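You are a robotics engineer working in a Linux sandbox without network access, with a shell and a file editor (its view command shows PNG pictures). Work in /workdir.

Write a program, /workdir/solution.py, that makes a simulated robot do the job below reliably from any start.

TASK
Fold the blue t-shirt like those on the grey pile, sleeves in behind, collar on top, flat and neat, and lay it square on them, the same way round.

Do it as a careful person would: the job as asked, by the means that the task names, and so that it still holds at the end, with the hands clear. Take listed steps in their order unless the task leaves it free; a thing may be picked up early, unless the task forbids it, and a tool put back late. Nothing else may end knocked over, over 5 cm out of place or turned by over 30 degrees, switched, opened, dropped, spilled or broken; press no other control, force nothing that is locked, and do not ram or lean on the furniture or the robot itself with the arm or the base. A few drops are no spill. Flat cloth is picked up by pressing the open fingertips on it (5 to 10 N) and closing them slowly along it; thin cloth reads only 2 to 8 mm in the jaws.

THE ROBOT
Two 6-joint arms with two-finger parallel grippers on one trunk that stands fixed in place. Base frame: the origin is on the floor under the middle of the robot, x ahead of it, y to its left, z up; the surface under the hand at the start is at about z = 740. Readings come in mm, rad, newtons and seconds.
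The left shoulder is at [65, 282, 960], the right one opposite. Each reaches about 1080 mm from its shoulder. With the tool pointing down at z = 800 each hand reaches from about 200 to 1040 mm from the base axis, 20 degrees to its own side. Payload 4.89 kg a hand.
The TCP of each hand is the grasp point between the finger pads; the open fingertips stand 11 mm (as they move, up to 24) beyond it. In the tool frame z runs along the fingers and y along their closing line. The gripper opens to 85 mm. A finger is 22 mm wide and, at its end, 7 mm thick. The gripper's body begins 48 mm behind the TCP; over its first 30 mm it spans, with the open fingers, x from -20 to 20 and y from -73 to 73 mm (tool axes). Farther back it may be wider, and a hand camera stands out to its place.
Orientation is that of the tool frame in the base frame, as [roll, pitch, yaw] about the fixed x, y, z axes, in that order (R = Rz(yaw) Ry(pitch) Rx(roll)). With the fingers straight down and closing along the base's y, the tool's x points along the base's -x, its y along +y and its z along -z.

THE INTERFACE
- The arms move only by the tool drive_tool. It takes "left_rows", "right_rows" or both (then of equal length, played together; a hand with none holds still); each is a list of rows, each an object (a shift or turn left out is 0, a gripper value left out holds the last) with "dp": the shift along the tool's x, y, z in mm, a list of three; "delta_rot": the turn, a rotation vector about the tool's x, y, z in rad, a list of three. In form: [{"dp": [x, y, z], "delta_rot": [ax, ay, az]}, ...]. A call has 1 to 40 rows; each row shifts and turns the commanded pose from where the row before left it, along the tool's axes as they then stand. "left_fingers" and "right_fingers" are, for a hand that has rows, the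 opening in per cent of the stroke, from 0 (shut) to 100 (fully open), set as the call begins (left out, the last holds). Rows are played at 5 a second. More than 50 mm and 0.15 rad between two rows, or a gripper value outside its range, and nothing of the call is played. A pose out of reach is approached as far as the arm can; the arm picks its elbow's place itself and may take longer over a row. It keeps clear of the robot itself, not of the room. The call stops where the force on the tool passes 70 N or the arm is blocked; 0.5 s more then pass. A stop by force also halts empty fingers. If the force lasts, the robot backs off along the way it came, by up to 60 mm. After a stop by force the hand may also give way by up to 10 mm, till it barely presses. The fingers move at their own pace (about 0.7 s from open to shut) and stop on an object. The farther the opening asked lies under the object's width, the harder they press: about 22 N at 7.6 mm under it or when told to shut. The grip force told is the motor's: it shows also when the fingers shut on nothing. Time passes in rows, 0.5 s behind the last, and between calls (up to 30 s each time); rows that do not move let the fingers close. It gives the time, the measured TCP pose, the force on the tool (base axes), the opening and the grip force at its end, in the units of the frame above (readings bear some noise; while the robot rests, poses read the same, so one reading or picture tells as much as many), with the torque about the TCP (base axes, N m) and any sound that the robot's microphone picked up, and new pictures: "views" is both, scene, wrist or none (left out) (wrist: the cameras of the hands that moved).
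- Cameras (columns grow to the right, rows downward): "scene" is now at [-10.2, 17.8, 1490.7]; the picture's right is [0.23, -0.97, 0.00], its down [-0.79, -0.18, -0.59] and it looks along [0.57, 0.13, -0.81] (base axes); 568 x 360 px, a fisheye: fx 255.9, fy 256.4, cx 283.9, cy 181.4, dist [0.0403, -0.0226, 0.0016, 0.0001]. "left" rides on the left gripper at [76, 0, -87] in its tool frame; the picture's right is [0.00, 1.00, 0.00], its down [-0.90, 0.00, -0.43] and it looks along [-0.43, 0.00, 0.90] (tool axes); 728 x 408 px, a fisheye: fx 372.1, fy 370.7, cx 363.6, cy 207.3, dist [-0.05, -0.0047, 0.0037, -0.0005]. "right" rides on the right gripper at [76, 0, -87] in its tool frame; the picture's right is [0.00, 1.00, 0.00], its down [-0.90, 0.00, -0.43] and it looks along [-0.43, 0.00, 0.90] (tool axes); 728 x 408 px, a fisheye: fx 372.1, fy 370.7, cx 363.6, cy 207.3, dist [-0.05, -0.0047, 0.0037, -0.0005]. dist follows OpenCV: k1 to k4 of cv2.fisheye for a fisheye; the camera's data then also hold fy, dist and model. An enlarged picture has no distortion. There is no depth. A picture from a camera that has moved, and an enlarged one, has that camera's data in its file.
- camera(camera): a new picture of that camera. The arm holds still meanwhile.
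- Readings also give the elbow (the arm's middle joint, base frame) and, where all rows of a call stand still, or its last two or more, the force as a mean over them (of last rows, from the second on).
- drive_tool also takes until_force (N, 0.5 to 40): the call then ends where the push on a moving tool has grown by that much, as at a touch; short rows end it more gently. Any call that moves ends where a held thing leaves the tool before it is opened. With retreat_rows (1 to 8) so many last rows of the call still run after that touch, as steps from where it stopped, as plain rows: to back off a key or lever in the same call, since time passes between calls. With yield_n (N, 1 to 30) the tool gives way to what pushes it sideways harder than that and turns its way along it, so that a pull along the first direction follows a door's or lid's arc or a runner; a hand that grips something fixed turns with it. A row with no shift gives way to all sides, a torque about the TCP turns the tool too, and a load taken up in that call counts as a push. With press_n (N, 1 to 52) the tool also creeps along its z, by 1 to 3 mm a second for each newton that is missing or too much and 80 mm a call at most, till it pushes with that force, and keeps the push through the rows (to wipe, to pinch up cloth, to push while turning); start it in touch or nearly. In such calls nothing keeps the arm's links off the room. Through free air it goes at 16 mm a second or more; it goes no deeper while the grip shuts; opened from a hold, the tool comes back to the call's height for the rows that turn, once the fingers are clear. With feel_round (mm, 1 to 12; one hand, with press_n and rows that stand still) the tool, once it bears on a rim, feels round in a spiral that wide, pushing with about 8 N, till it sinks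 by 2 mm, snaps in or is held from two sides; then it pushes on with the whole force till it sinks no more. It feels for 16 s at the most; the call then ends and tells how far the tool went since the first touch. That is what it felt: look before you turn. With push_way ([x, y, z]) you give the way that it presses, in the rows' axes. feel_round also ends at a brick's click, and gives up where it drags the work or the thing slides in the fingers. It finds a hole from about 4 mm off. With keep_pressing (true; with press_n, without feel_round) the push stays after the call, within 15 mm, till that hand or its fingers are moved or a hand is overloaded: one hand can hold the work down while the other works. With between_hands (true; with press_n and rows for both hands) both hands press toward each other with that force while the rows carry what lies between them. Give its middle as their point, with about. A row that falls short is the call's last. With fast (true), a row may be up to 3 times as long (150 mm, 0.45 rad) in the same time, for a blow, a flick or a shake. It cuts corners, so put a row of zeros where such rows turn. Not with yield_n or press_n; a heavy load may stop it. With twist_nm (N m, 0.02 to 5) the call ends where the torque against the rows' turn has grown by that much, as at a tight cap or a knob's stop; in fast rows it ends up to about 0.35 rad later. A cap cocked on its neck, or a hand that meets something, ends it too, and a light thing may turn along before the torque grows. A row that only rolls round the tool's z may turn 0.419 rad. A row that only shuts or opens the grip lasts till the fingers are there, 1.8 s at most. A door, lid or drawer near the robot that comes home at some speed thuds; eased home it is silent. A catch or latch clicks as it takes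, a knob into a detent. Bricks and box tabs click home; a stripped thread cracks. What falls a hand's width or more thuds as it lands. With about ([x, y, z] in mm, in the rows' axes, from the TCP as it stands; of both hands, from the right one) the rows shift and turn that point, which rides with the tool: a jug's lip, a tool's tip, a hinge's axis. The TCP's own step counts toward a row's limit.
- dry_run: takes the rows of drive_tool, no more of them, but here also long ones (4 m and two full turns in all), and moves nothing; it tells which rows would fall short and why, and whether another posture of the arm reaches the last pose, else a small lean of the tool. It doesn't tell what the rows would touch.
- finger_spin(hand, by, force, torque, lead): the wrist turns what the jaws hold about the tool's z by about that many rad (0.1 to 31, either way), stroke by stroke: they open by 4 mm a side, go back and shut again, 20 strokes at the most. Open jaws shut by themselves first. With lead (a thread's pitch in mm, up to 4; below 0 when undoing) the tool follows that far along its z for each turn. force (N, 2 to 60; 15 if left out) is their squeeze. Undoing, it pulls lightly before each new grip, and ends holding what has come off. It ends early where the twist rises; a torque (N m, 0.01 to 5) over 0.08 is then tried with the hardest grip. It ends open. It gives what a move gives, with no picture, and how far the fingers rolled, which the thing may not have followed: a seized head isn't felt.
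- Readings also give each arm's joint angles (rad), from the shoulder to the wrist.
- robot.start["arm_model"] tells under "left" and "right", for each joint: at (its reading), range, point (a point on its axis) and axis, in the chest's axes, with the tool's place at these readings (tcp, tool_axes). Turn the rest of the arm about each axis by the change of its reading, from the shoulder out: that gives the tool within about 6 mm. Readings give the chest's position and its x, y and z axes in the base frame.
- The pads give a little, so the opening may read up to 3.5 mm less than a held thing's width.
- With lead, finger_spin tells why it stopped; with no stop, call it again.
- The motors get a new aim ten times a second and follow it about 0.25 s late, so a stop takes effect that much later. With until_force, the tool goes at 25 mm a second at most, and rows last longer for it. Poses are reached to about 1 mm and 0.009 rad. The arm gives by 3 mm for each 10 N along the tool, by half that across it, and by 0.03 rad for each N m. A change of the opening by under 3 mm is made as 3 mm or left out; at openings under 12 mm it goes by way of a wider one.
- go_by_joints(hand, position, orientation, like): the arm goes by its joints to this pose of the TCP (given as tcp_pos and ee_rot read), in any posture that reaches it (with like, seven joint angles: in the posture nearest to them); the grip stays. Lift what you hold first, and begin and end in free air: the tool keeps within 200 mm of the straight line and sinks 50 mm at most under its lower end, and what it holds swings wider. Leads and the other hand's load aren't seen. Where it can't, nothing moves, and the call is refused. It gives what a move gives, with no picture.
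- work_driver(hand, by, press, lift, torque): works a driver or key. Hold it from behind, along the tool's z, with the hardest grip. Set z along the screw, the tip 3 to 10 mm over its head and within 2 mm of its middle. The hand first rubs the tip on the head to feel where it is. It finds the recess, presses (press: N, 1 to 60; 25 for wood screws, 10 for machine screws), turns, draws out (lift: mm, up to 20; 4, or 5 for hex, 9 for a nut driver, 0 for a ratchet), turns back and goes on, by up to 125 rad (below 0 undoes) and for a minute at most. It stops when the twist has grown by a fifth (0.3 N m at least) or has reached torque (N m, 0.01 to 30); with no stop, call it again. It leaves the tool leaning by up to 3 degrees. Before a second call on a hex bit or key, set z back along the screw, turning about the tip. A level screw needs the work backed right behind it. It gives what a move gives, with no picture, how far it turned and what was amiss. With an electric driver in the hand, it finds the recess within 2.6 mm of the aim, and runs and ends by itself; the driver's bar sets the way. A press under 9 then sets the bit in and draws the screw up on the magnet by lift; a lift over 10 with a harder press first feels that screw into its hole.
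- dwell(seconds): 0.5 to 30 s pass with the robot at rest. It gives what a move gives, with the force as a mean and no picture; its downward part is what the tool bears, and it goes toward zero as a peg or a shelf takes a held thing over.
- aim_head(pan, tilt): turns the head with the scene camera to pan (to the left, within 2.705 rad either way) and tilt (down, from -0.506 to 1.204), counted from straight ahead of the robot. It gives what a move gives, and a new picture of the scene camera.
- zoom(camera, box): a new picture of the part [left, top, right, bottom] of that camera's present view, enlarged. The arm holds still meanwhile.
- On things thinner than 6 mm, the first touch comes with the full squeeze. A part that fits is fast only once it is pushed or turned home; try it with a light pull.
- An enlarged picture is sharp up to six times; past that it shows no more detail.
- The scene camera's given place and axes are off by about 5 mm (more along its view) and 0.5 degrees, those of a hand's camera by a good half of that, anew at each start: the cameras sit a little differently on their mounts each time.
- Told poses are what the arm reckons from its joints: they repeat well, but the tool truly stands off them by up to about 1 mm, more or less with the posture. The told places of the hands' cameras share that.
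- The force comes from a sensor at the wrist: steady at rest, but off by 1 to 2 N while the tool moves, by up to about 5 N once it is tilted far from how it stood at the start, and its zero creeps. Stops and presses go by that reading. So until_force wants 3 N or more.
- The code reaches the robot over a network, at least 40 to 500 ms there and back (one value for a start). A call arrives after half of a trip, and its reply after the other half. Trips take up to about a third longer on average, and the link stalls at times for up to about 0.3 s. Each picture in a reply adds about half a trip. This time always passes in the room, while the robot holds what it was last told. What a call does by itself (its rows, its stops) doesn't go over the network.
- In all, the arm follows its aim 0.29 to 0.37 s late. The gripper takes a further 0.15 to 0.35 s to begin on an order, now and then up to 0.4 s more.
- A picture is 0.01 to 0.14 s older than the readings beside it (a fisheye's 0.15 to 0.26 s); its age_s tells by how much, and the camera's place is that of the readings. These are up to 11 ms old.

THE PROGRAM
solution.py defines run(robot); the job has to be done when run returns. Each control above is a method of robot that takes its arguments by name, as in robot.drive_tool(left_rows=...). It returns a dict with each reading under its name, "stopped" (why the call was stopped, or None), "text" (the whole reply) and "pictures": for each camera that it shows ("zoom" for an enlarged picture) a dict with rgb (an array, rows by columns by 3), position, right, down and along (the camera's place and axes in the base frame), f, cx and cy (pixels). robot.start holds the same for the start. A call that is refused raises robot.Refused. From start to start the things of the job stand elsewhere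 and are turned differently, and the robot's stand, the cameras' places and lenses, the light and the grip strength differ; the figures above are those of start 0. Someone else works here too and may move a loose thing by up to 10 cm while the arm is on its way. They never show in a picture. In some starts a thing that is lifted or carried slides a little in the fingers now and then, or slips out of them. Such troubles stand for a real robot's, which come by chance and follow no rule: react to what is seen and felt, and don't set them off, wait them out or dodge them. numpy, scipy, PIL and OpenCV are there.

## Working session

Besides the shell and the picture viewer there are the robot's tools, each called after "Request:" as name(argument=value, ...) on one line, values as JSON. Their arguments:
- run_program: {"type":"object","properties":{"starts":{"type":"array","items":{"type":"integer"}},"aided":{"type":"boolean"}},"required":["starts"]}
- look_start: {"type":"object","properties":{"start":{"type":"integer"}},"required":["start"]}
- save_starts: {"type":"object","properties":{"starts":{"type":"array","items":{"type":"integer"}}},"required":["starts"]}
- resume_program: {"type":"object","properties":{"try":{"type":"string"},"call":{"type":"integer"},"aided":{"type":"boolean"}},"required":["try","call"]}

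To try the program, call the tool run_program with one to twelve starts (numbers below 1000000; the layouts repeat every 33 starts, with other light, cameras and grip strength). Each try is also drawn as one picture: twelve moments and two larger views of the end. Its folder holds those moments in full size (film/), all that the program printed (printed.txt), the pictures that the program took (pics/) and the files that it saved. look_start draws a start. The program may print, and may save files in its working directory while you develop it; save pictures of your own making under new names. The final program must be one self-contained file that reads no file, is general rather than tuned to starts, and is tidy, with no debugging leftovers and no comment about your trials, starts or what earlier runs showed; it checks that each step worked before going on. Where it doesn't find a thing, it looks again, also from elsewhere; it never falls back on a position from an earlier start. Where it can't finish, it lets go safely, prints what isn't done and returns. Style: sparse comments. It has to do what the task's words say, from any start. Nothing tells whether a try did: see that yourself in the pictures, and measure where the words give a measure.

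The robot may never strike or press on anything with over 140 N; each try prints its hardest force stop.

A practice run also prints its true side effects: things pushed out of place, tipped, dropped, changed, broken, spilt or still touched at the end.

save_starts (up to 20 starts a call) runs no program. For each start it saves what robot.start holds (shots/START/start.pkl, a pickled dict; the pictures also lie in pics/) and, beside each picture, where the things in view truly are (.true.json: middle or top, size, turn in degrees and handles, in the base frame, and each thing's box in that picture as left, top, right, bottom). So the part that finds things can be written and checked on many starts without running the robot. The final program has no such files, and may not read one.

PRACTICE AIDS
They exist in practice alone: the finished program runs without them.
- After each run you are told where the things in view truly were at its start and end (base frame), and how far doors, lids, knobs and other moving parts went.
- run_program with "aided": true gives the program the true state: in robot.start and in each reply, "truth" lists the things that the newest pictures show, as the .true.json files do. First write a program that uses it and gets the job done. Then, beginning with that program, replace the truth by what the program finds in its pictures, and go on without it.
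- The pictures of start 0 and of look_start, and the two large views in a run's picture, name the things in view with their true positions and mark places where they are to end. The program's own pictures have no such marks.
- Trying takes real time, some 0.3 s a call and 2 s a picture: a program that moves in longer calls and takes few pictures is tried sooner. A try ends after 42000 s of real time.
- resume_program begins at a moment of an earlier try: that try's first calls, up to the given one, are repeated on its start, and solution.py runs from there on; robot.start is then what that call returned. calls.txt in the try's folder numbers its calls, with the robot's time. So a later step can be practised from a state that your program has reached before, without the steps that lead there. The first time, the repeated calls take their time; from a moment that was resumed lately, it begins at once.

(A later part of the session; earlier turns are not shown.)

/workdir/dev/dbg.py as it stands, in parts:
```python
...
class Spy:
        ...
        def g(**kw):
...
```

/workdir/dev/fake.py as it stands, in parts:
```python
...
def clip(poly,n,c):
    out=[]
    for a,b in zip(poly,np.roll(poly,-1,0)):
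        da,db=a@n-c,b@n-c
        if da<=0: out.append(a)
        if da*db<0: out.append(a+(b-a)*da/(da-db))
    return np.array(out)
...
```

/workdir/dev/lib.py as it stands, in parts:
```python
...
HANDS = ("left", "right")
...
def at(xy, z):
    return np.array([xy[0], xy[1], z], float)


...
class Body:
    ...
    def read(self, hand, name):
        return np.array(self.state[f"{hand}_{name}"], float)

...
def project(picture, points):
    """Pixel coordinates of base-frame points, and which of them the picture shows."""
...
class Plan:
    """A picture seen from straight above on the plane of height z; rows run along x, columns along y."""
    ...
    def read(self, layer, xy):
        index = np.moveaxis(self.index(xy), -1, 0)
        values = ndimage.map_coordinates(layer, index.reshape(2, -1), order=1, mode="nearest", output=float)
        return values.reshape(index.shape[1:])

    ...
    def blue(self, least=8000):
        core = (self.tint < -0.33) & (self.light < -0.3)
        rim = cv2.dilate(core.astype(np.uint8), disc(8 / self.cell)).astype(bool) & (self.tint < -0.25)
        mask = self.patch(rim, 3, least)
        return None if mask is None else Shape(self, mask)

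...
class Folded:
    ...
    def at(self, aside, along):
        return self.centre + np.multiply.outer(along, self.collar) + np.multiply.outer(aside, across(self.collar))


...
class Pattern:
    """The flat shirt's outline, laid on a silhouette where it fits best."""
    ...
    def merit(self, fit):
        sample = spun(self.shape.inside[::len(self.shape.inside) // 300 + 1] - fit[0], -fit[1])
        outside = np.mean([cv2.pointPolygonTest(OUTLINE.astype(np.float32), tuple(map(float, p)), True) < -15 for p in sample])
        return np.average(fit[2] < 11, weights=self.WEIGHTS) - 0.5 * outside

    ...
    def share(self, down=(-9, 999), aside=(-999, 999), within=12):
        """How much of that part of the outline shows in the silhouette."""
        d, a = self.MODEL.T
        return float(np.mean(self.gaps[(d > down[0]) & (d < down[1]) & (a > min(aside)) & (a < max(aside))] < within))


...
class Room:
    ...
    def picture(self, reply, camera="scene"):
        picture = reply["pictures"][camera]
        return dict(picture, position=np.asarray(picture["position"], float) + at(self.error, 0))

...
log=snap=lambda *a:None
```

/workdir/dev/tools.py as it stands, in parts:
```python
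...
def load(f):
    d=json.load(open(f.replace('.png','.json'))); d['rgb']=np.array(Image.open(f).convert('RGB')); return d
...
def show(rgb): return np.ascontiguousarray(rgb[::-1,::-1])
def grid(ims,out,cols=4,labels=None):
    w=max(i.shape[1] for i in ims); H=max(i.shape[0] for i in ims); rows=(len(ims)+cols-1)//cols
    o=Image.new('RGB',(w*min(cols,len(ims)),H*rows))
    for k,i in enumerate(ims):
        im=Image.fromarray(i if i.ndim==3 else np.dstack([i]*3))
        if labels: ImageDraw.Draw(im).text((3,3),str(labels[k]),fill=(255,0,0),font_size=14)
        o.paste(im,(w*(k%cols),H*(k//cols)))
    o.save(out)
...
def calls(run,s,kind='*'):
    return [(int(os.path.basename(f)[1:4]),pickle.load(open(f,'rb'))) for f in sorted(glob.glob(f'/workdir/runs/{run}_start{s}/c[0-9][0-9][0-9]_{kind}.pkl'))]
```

```bash
cd /workdir/runs; cat > ../dev/grip.py <<'E'
import re,sys
for s in sys.argv[2:]:
    L=open(f'/workdir/runs/{sys.argv[1]}_start{s}/log.txt').read().split('\n#')
    out=[]
    for k,b in enumerate(L):
        W=re.findall(r'(left|right) \[(.*?)\] F \[(.*?)\] w ([\d.]+) g ([\d.]+)',b)
        if "fingers': 0" in b.split('\n')[0]: out.append('\n  #'+b.split()[0]+' P')
        if W and all(float(w[3])<15 for w in W): out.append(','.join(f"{w[0][0]}{w[3]}/{float(w[4]):.0f}" for w in W)+('s' if 'until' in b else ''))
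        for m in re.findall(r'AGAIN (.*)',b): out.append('<'+m[:24]+'>')
        for m in re.findall(r'span (\d+)',b): out.append('['+m+']')
    print('==',s,' '.join(out))
E
python3 ../dev/grip.py 009 0 6 14 10; grep -A12 -m1 "^#2[0-9].*press_n.*fingers': 0" 009_start6/log.txt | cut -c1-140; grep -A12 "^#4[0-4].*press_n.*fingers': 0" 009_start14/log.txt | cut -c1-140
```

```text
== 0 
  #9 P l6.1/10 l4.8/22 
  #16 P l5.1/4,r7.2/20 l2.9/22,r7.2/19 l2.9/22,r7.2/19s [758] l2.9/22,r7.2/19 
  #25 P l4.0/8,r4.4/22 l4.0/8,r4.0/22 l4.0/8,r4.0/22s [597] l4.0/8,r4.0/22 
  #34 P l4.8/4,r6.8/4 l4.4/3,r3.6/21 l2.1/2,r3.6/22s [631] l0.0/18,r3.6/22 <the shirt slipped from t> 
  #43 P r4.8/22 r4.4/22 
  #50 P l4.0/21,r4.8/22 l4.0/22,r4.4/21 l4.0/22,r4.4/22s [814] l4.0/22,r4.4/22 
  #59 P l4.4/22,r3.6/21 l4.4/22,r3.6/22 l4.4/22,r3.6/22s [615] l4.4/22,r3.6/22
== 6 
  #9 P l6.7/8 l3.3/42 
  #16 P l5.2/8,r4.4/26 l4.8/7,r4.4/26 l4.8/7,r4.4/26s [740] l4.8/7,r4.4/26 <the shirt is not where i> 
  #28 P l4.1/43 l3.3/43 
  #35 P l3.0/5,r5.2/20 l3.0/5,r4.4/43 l1.5/0,r4.4/43s [818] l0.0/35,r4.8/43 <the shirt slipped from t> <the shirt is not where i>
== 14 
  #9 P l5.5/13 l5.2/12 
  #16 P l4.9/20,r4.1/20 l4.3/20,r4.1/19 l4.3/20,r4.1/20s [753] l4.9/20,r4.1/20 
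  #25 P l3.2/4 l2.9/2 
  #32 P l2.3/3,r4.3/4 l2.3/3,r4.1/3 l2.3/3,r4.1/3s [806] l2.3/3,r4.1/3 
  #41 P l5.5/4,r6.4/5 l4.9/2,r4.9/4 l2.3/1,r4.3/4s [619] l0.0/16,r3.5/20 <the shirt slipped from t> 
  #50 P l4.1/20 l4.1/20 
  #57 P l6.1/13,r4.1/20 l5.5/12,r4.1/20 l5.5/12,r4.1/20s [780] l5.5/12,r4.1/20
== 10 
  #9 P l4.8/42 l4.8/42 
  #16 P l6.0/8,r6.8/20 l6.0/8,r4.4/42 l6.0/8,r4.4/41s [748] l6.0/8,r4.4/42 
  #25 P l3.2/42,r8.5/14 l3.2/42,r7.2/9 l3.2/41,r7.2/9s [531] l3.2/42,r7.5/10 
  #34 P l3.2/4,r3.6/9 l2.3/41,r3.2/9 l2.3/42,r3.2/8s [597] l2.3/42,r3.2/9 
  #43 P l9.6/6,r9.6/6 l3.6/42,r3.2/41 l3.6/42,r3.2/42 
  #51 P l3.6/42,r5.6/42 l3.6/42,r5.6/42 l3.6/41,r5.6/42 
  #59 P l6.0/24,r6.0/5 l6.0/23,r3.6/41 l6.0/24,r3.6/42 
  #67 P r0.0/34
#28 drive_tool {'left_rows': 4, 'press_n': 7.0, 'left_fingers': 0} real 43/762 clock 68.6
    left [808.1, -280.0, 766.6] F [-1.1, 1.5, 7.5] w 4.1 g 43.1
    T [[816, -308, 757], [448, -78, 743], [564, 422, 741], [587, 131, 741]] neck [821, 407, 759] open 0.57 top 772.0
#29 drive_tool {'left_rows': 27, 'fast': True} real 107/869 clock 74.9
    left [411.0, -112.4, 775.0] F [0.1, 0.8, 0.0] w 3.3 g 42.9
    T [[427, -116, 749], [414, 126, 742], [269, 615, 745], [492, 320, 741]] neck [344, 531, 742] open 0.29 top 800.0
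#30 drive_tool {'left_rows': 11, 'right_rows': 11, 'views': 'scene', 'left_fingers': 37.65, 'fast': True} real 30/898 clock 77.9
    left [417.9, 379.7, 1270.3] F [0.4, 0.0, 0.0] w 32.6 g 0.0
    right [379.9, -329.5, 1270.1] F [0.1, 0.4, 0.1] w 32.6 g 0.0
    T [[410, -125, 742], [414, 126, 742], [269, 615, 745], [492, 320, 741]] neck [344, 531, 742] open 0.3 top 800.0
#31 zoom {'camera': 'scene', 'box': [120, 185, 364, 271]} real 1/899 clock None
SNAP 5 look error [0. 0.]
SNAP 5 fit error [0. 0.]
#41 drive_tool {'left_rows': 4, 'right_rows': 4, 'press_n': 7.0, 'left_fingers': 0, 'right_fingers': 0} real 22/1143 clock 99.0
    left [743.0, 377.3, 766.9] F [0.9, -0.6, 9.4] w 5.5 g 3.8
    right [506.7, -139.2, 766.1] F [1.6, 0.1, 8.5] w 6.4 g 4.7
    T [[500, -156, 752], [854, -355, 750], [598, 83, 741], [591, 374, 741]] neck [846, 352, 742] open 0.6 top 789.0
   lay -14 {'left': array([841.  , 463.85]), 'right': array([ 868.  , -130.15])} back 604.5 lean [0.0, 0.0, 0.0, 0.0, 0.0, 0.0, 0.0, 0.0]
#42 drive_tool {'left_rows': 10, 'right_rows': 10, 'fast': True} real 46/1188 clock 102.6
    left [238.6, 414.7, 1365.4] F [-0.1, -1.1, -0.7] w 4.9 g 2.0
    right [266.6, -137.4, 1367.1] F [-0.2, -0.3, -0.8] w 4.9 g 3.9
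    T [[268, -156, 1353], [266, -174, 915], [289, 351, 798], [205, 375, 1194]] neck [234, 467, 1154] open 0.14 top 1361.0
#43 drive_tool {'left_rows': 6, 'right_rows': 6, 'until_force': 4.0} real 26/1215 clock 105.1
    left [236.7, 451.5, 1368.0] F [0.2, -0.2, -0.2] w 2.3 g 1.3
    right [266.3, -173.2, 1367.3] F [0.2, -1.1, -1.7] w 4.3 g 3.5
    ! stopped in row 5 (left hand): the force on the tool changed by as much as was asked; the commanded pose now lies on the row's line, as
```

```bash
cd /workdir/runs; ls | tr '\n' ' ' | cut -c1-900; echo; for s in 0 1 2; do grep -h -A7 "fingers': 0" 006_start$s/printed.txt 2>/dev/null | grep -v ' T \| ! ' | sed 's/real.*//' | cut -c1-130 | head -14; done; python3 ../dev/grip.py 009 4 8 9 12 13 16 19 | tr -d '\n' | sed 's/==/\n==/g; s/  */ /g' | cut -c1-700
```

```text
002_start1 004_start0 005_start0 005_start12 005_start19 005_start8 006_start0 006_start10 006_start11 006_start12 006_start14 006_start17 006_start18 006_start19 006_start20 006_start6 006_start7 006_start8 007_start0 007_start1 007_start10 007_start2 007_start3 007_start4 007_start5 007_start6 007_start7 007_start8 007_start9 008_start30 008_start5 009_start0 009_start10 009_start12 009_start13 009_start14 009_start16 009_start19 009_start2 009_start4 009_start6 009_start8 009_start9 

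#6 drive_tool {'left_rows': 4, 'press_n': 7.0, 'left_fingers': 0} 
    left [384.5, 61.4, 768.0] F [0.6, 1.4, 7.7] w 5.1 g 22.0
#7 drive_tool {'left_rows': 22, 'fast': True} 
    left [537.9, 369.6, 771.4] F [0.1, -3.1, 8.2] w 4.8 g 21.6
--
#13 drive_tool {'left_rows': 4, 'right_rows': 4, 'press_n': 7.0, 'left_fingers': 0, 'right_fingers': 0} 
    left [523.1, 347.7, 771.3] F [2.3, 0.3, 9.2] w 2.5 g 21.5
    right [523.1, 22.3, 772.8] F [-1.1, 2.6, 8.0] w 2.5 g 7.8
pinch {'left': (array([522.54, 348.05]), 0.06985698921733596), 'right': (array([522.55,  22.41]), 1.7725586711151837)} {'left': 2.
#14 drive_tool {'left_rows': 8, 'right_rows': 8, 'fast': True} 
--
#22 drive_tool {'left_rows': 4, 'right_rows': 4, 'press_n': 7.0, 'left_fingers': 0, 'right_fingers': 0} 
    left [840.2, 250.6, 846.8] F [-0.1, -0.2, 0.7] w 0.0 g 17.4
    right [643.3, -34.2, 845.5] F [0.3, 0.4, 0.5] w 0.0 g 16.6

== 4 #9 P l4.7/37 l4.3/37 #16 P l3.7/37,r7.8/29 l3.7/36,r7.1/26 l3.7/37,r7.1/27s [750] l3.7/38,r7.1/27 <the shirt is not where i> #28 P l4.3/8,r1.9/37 l4.0/6,r1.9/37 l4.0/7,r1.9/37s [628] l4.0/7,r1.9/37 #37 P l4.0/9,r4.0/14 l4.0/9,r4.0/14 l4.0/10,r3.7/37s [622] l3.7/10,r3.7/37 #46 P l4.0/5 l2.5/37 #53 P l2.8/37,r4.7/23 l2.8/37,r4.3/23 l2.8/37,r4.3/23s [707] l2.8/37,r4.3/23
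== 8 #9 P l5.2/7 l5.2/6 #16 P l2.0/6,r6.0/18 l2.0/6,r6.0/18 l2.0/6,r6.0/18s [764] l2.0/6,r6.0/18 #25 P l4.4/6 l3.6/5 #32 P l4.8/4,r6.4/9 l4.4/4,r6.4/9 l4.0/3,r6.4/9s [735] l4.0/3,r6.4/9 #41 P l4.0/3 l2.0/26 #48 P l7.2/8,r4.0/3 l6.4/6,r2.8/25 l6.4/7,r2.8/25s [774] l6.4/6,r2.8/25 #57 P l3.6/8 l4.0/8
== 9 #9 P l4.4/28 l4.4/29 #16 P l0.0/21,r2.3/28 <the shirt slipped from t> #22 P l6.0/8,r3.9/11 l4.8/29,r3.2/29 l4.8/29,r3.2/28s [813] l4.8/29,r2.8/29 #31 P l3.9/27,r5.3/7 l3.7/29,r4.8/6 <the way is not clear> l3.7/29,r4.8/6 #39 P l6.4/8 l6.0/7 #46 P l1.6/29,r7.1/23 l1.6/29,r6.9/22 l1.6/29,r6.9/23s [695] l1.6/29,r7.1/23 #55 P l3.7/4 l3.7/4
== 12 #9 P l4.8/21 l4.8/21 <the shirt is not where i> #19 P l1.1/21,r5.9/16 l1.1/21,r5.9/16 l1.1/21,r5.6/16s [792] l1.1/20,r5.9/16 #28 P l1.7/21 l1.7/21 #35 P l2.0/21,r3.9/21 l2.0/21,r3.9/21 l2.0/21,r3.9/21s [739] l2.0/21,r3.9/21 #44 P l2.5/21 l2.5/21 #51 P l3.9/21,r4.5/21 l3.9/21,r4.5/20 l3.9/21,r4.5/21s [747] l3.9/21,r4.5/20
== 13 #9 P l4.3/32 l4.3/32 #16 P l4.8/7,r6.0/22 l4.1/4,r5.6/21 l4.3/5,r5.6/21s [725] l4.3/6,r5.6/20 #25 P l7.6/8 l6.9/6 #32 P l4.3/20,r4.8/31 l4.3/20,r4.3/31 l4.3/21,r4.8/31s [773] l4.3/20,r4.3/31 #41 P l4.1/32 l4.1/32 #48 P l6.9/13 l4.3/32 #55 P l5.2/21,r4.1/32 l4.8/20,r4.1/32 l4.8/20,r4.1/32s [793] l4.8/19,r4.1/32
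== 16 #9 P l6.5/4 l6.5/4 #16 P l5.6/4 l2.5/23 #23 P l3.7/2,r3.1/8 l1.9/24,r3.1/8 l1.9/24,r3.7/9s [791] l1.9/24,r3.1/8 #32 P l3.1/4 l3.1/4 #39 P l7.1/15 l7.1/15 <the shirt is not where i> #49 P l4.0/7,r7.8/18 l4.0/7,r7.1/17 l4.0/7,r7.1/17s [651] l4.0/7,r7.1/17
== 19 #9 P l8.0/11 l5.9/4 #16 P l6.6/10,r5.6/23 l6.3/9,r5.2/23 l6.3/9,r5.2/23s [733] l6.3/9,r5.2/23 #25 P l3.1/33,r7.3/6 l3.1/33,r4.5/32 l3.1/33,r4.5/32s [552] l3.1/33,r4.5/32 #34 P l4.5/4,r3.1/32 l4.5/5,r3.1/32 l4.5/5,r3.1/33s [601] l4.5/4,r3.1/33
```

```bash
cd /workdir/dev; cat > col.py <<'E'
import sys; from tools import *; from lib import *
def getv(run,s,k):
    d=pickle.load(open(f'/workdir/runs/{run}_start{s}/v{k:02d}.pkl','rb')); z=d['zoom']
    pl=Plan(z,(XE[s%33]-5,-900),(XE[s%33]+720,900),743,2.0); return d,pl.blue()
if __name__=='__main__':
    ims=[];labs=[]
    for s,k in [(0,3),(0,4),(0,7),(0,8),(4,3),(4,5),(4,6),(9,4),(10,3),(10,4),(10,5),(19,3),(19,4),(19,5),(13,8),(12,6)]:
        d,sh=getv('009',s,k); p=Pattern(sh)
        D,A=np.meshgrid(np.arange(-20,150,1.),np.arange(-130,130,1.),indexing='ij'); P=np.dstack([p.at(D,A),np.full(D.shape,743.)])
        u,v,_=project(d['zoom'],P); im=cv2.remap(d['zoom']['rgb'],u,v,cv2.INTER_CUBIC); g=im.astype(float); m=np.median(g[100:,:,:])
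        ims.append(np.clip(g/m*130,0,255).astype(np.uint8)); labs.append(f'{s}:{k} {p.share():.2f}')
    grid(ims,'/workdir/pics/a.png',4,labs)
E
rm -f ../pics/a.png; python3 col.py
```

```text
(no output)
```

View /workdir/pics/a.png

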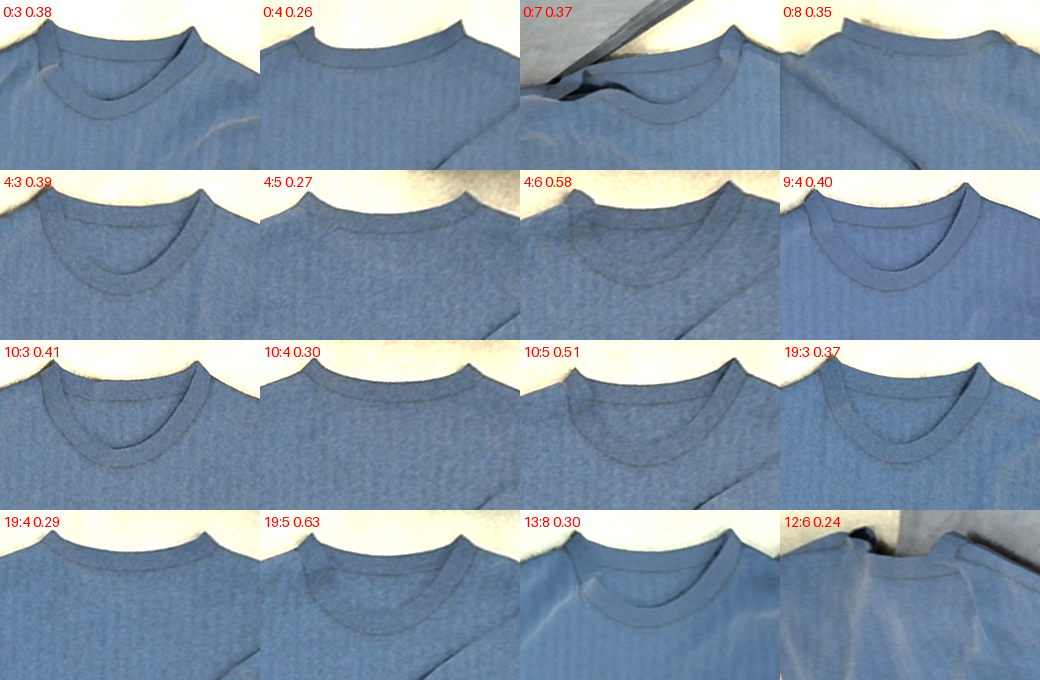

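```bash
cd /workdir/dev; cat > /tmp/d2.py <<'E'
import sys; sys.path.insert(0,'/workdir/dev')
from col import *
ims=[];labs=[]
for s,k in [(4,3),(6,3),(12,2),(16,6),(2,2)]:
    d,sh=getv('009',s,k); n,c=[x for x in calls('009',s,'drive_tool') if x[0]>d['call']][0]
    for h in HANDS:
        p=c['pictures'][h]; xy=np.array(c['state'][h+'_tcp_pos'][:2]); r=200 if k==3 else 110
        pl=Plan(dict(p,rgb=p['rgb'][:int(.56*408)]),xy-r,xy+r,743); b=pl.blue(500); im=pl.rgb.copy(); im[~pl.seen]//=4
        sc=400/(r); im=cv2.resize(im,(260,260),interpolation=cv2.INTER_LINEAR); f=lambda q:tuple(((q-(xy-r))*260/(2*r))[::-1].round().astype(int).tolist())
        for q in sh.points: cv2.circle(im,f(q),1,(255,0,0),-1)
        if b is not None:
            for q in b.points: cv2.circle(im,f(q),1,(0,255,0),-1)
        ims.append(show(im)); labs.append(f'{s}:{k} {h}')
grid(ims,'/workdir/pics/a.png',5,labs)
E
rm -f ../pics/a.png; python3 /tmp/d2.py
```

```text
Traceback (most recent call last):
  File "/tmp/d2.py", line 7, in <module>
    p=c['pictures'][h]; xy=np.array(c['state'][h+'_tcp_pos'][:2]); r=200 if k==3 else 110
      ~~~~~~~~~~~~~^^^
KeyError: 'right'
```

View /workdir/pics/a.png

```text
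The path /workdir/pics/a.png does not exist. Please provide a valid path.
```

```bash
cd /workdir/dev; sed -i "s/    for h in HANDS:/    for h in c['pictures']:/" /tmp/d2.py; rm -f ../pics/a.png; python3 /tmp/d2.py
```

```text
(no output)
```

View /workdir/pics/a.png

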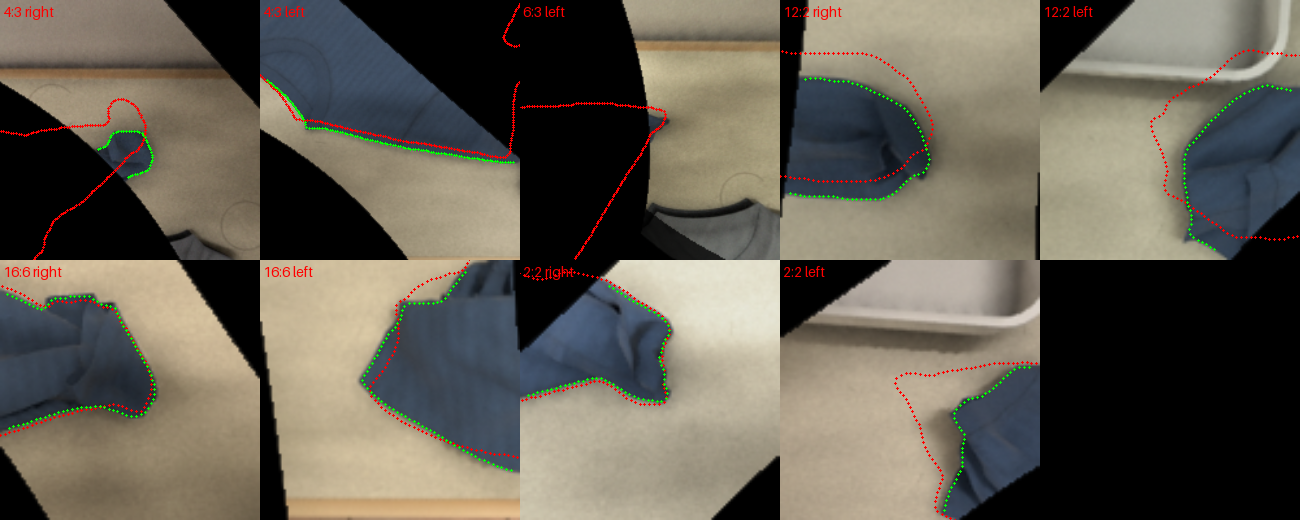

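```bash
cd /workdir/dev; cat > /tmp/d3.py <<'E'
import sys; sys.path.insert(0,'/workdir/dev')
from col import *
def seam(picture,pattern,z=743.):
    down,aside=np.mgrid[0:260,-130:130]
    u,v,_=project(picture,np.dstack([pattern.at(down,aside),np.full(down.shape,z)]))
    grey=np.log(cv2.remap(picture['rgb'],u,v,cv2.INTER_CUBIC).mean(2,dtype=np.float32)+4)
    lines=cv2.GaussianBlur(grey,(0,0),3.0)-cv2.GaussianBlur(grey,(0,0),1.0)
    lines=np.clip(lines/(1.5*np.median(np.abs(lines[60:]))+1e-6),-2,3)
    t,wide,deep,skew=np.meshgrid(np.linspace(-1.05,1.05,60),np.arange(70,100,3),np.arange(58,112,1.5),np.arange(-24,25,3),indexing='ij')
    out=[]
    for top in (10,130):
        along=ndimage.map_coordinates(lines,[top+deep*np.cos(t),130+wide*np.sin(t)+skew*np.cos(t)],order=1,mode='nearest').mean(0)
        k=np.unravel_index(along.argmax(),along.shape); out.append((round(float(along.max()),2),wide[0][k],deep[0][k],skew[0][k]))
    return out
for lab,L in (('F',[(0,3),(0,7),(4,3),(4,6),(9,4),(10,3),(10,5),(10,6),(19,3),(19,5),(13,8)]),('B',[(0,4),(0,8),(4,5),(10,4),(19,4),(12,6)])):
    for s,k in L:
        d,sh=getv('009',s,k); p=Pattern(sh); print(lab,s,k,*[tuple(map(float,o)) for o in seam(d['zoom'],p)])
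E
python3 /tmp/d3.py
cat > /tmp/d4.py <<'E'
import sys; sys.path.insert(0,'/workdir/dev')
from col import *
for s in (0,4,6,8,9,10,12,13,14,16,19,2):
    o=[]
    for k in range(1,9):
        try: d,sh=getv('009',s,k)
        except Exception: continue
        p=Pattern(sh); r=cv2.minAreaRect(sh.points.astype(np.float32))[1]
        t=[t for t in d['truth'] if 'blue' in t['name']][0]
        o.append(f"{k}:{p.merit((p.origin,p.angle,p.gaps)):.2f}/{sh.area/1000:.0f}/{min(r):.0f}")
    print(s,' '.join(o))
E
python3 /tmp/d4.py
```

```text
F 0 3 (1.19, 79.0, 68.5, -6.0) (0.81, 85.0, 110.5, 21.0)
F 0 7 (1.6, 85.0, 92.5, 15.0) (0.63, 94.0, 110.5, 18.0)
F 4 3 (1.68, 79.0, 94.0, -9.0) (0.43, 70.0, 61.0, 15.0)
F 4 6 (1.45, 82.0, 85.0, -12.0) (0.49, 91.0, 67.0, -3.0)
F 9 4 (1.72, 73.0, 91.0, -24.0) (0.77, 82.0, 103.0, 24.0)
F 10 3 (1.78, 79.0, 97.0, -12.0) (0.37, 82.0, 58.0, -18.0)
F 10 5 (1.57, 85.0, 95.5, -9.0) (0.31, 73.0, 106.0, 9.0)
F 10 6 (0.97, 76.0, 95.5, -6.0) (0.42, 82.0, 74.5, 18.0)
F 19 3 (1.66, 79.0, 92.5, -12.0) (0.37, 82.0, 88.0, -12.0)
F 19 5 (1.62, 82.0, 94.0, -12.0) (0.3, 82.0, 74.5, 12.0)
F 13 8 (1.72, 85.0, 86.5, -3.0) (0.37, 97.0, 106.0, 18.0)
B 0 4 (0.35, 70.0, 79.0, -24.0) (0.26, 91.0, 79.0, -18.0)
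B 0 8 (0.72, 91.0, 97.0, -24.0) (0.21, 82.0, 91.0, -6.0)
B 4 5 (0.41, 73.0, 73.0, 12.0) (0.73, 70.0, 59.5, 15.0)
B 10 4 (0.34, 79.0, 88.0, 24.0) (0.72, 70.0, 64.0, 12.0)
B 19 4 (0.41, 73.0, 70.0, 15.0) (0.49, 76.0, 59.5, 15.0)
B 12 6 (0.36, 97.0, 104.5, -12.0) (0.31, 73.0, 104.5, -21.0)
0 1:0.21/52/219 2:0.24/93/203 3:0.48/201/438 4:0.38/270/539 5:0.26/89/247 6:0.30/99/198 7:0.41/208/484 8:0.41/262/513
4 1:0.21/61/228 2:0.22/101/224 3:0.55/211/481 4:0.55/211/480 5:0.40/288/488 6:0.58/307/575 7:0.17/127/332 8:0.30/293/571
6 1:0.20/54/247 2:0.12/103/216 3:0.27/197/394 4:0.27/197/394 5:0.25/100/205 6:0.30/98/230 7:0.28/98/230
8 1:0.20/54/219 2:0.23/98/211 3:0.28/135/318 4:0.26/100/223 5:0.31/140/377 6:0.34/108/219 7:0.24/153/308 8:0.17/121/267
9 1:0.23/57/233 2:0.17/96/182 3:0.16/97/182 4:0.46/218/457 5:0.23/92/241 6:0.22/111/243 7:0.17/130/274 8:0.25/115/255
10 1:0.21/55/223 2:0.16/100/242 3:0.57/198/430 4:0.48/274/582 5:0.55/296/561 6:0.35/219/340 7:0.35/200/318 8:0.32/122/362
12 1:0.20/57/224 2:0.27/100/219 3:0.27/100/218 4:0.22/156/348 5:0.20/112/217 6:0.34/225/477 7:0.20/99/233 8:0.27/164/362
13 1:0.22/59/238 2:0.18/101/201 3:0.18/122/296 4:0.20/107/223 5:0.31/177/410 6:0.22/92/241 7:0.22/106/202 8:0.48/199/426
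14 1:0.21/54/235 2:0.17/110/230 3:0.15/134/317 4:0.23/104/215 5:0.33/217/409 6:0.22/92/220 7:0.22/111/221 8:0.24/182/393
16 1:0.22/56/220 2:0.27/95/206 3:0.25/135/256 4:0.22/177/412 5:0.19/107/235 6:0.28/98/232 7:0.28/98/232 8:0.26/259/556
19 1:0.21/55/223 2:0.14/101/234 3:0.54/203/450 4:0.46/281/564 5:0.68/297/554
2 1:0.20/55/233 2:0.28/100/215 3:0.27/100/215 4:0.26/101/215 5:0.27/101/217 6:0.28/102/217 7:0.27/101/217 8:0.27/101/215
```

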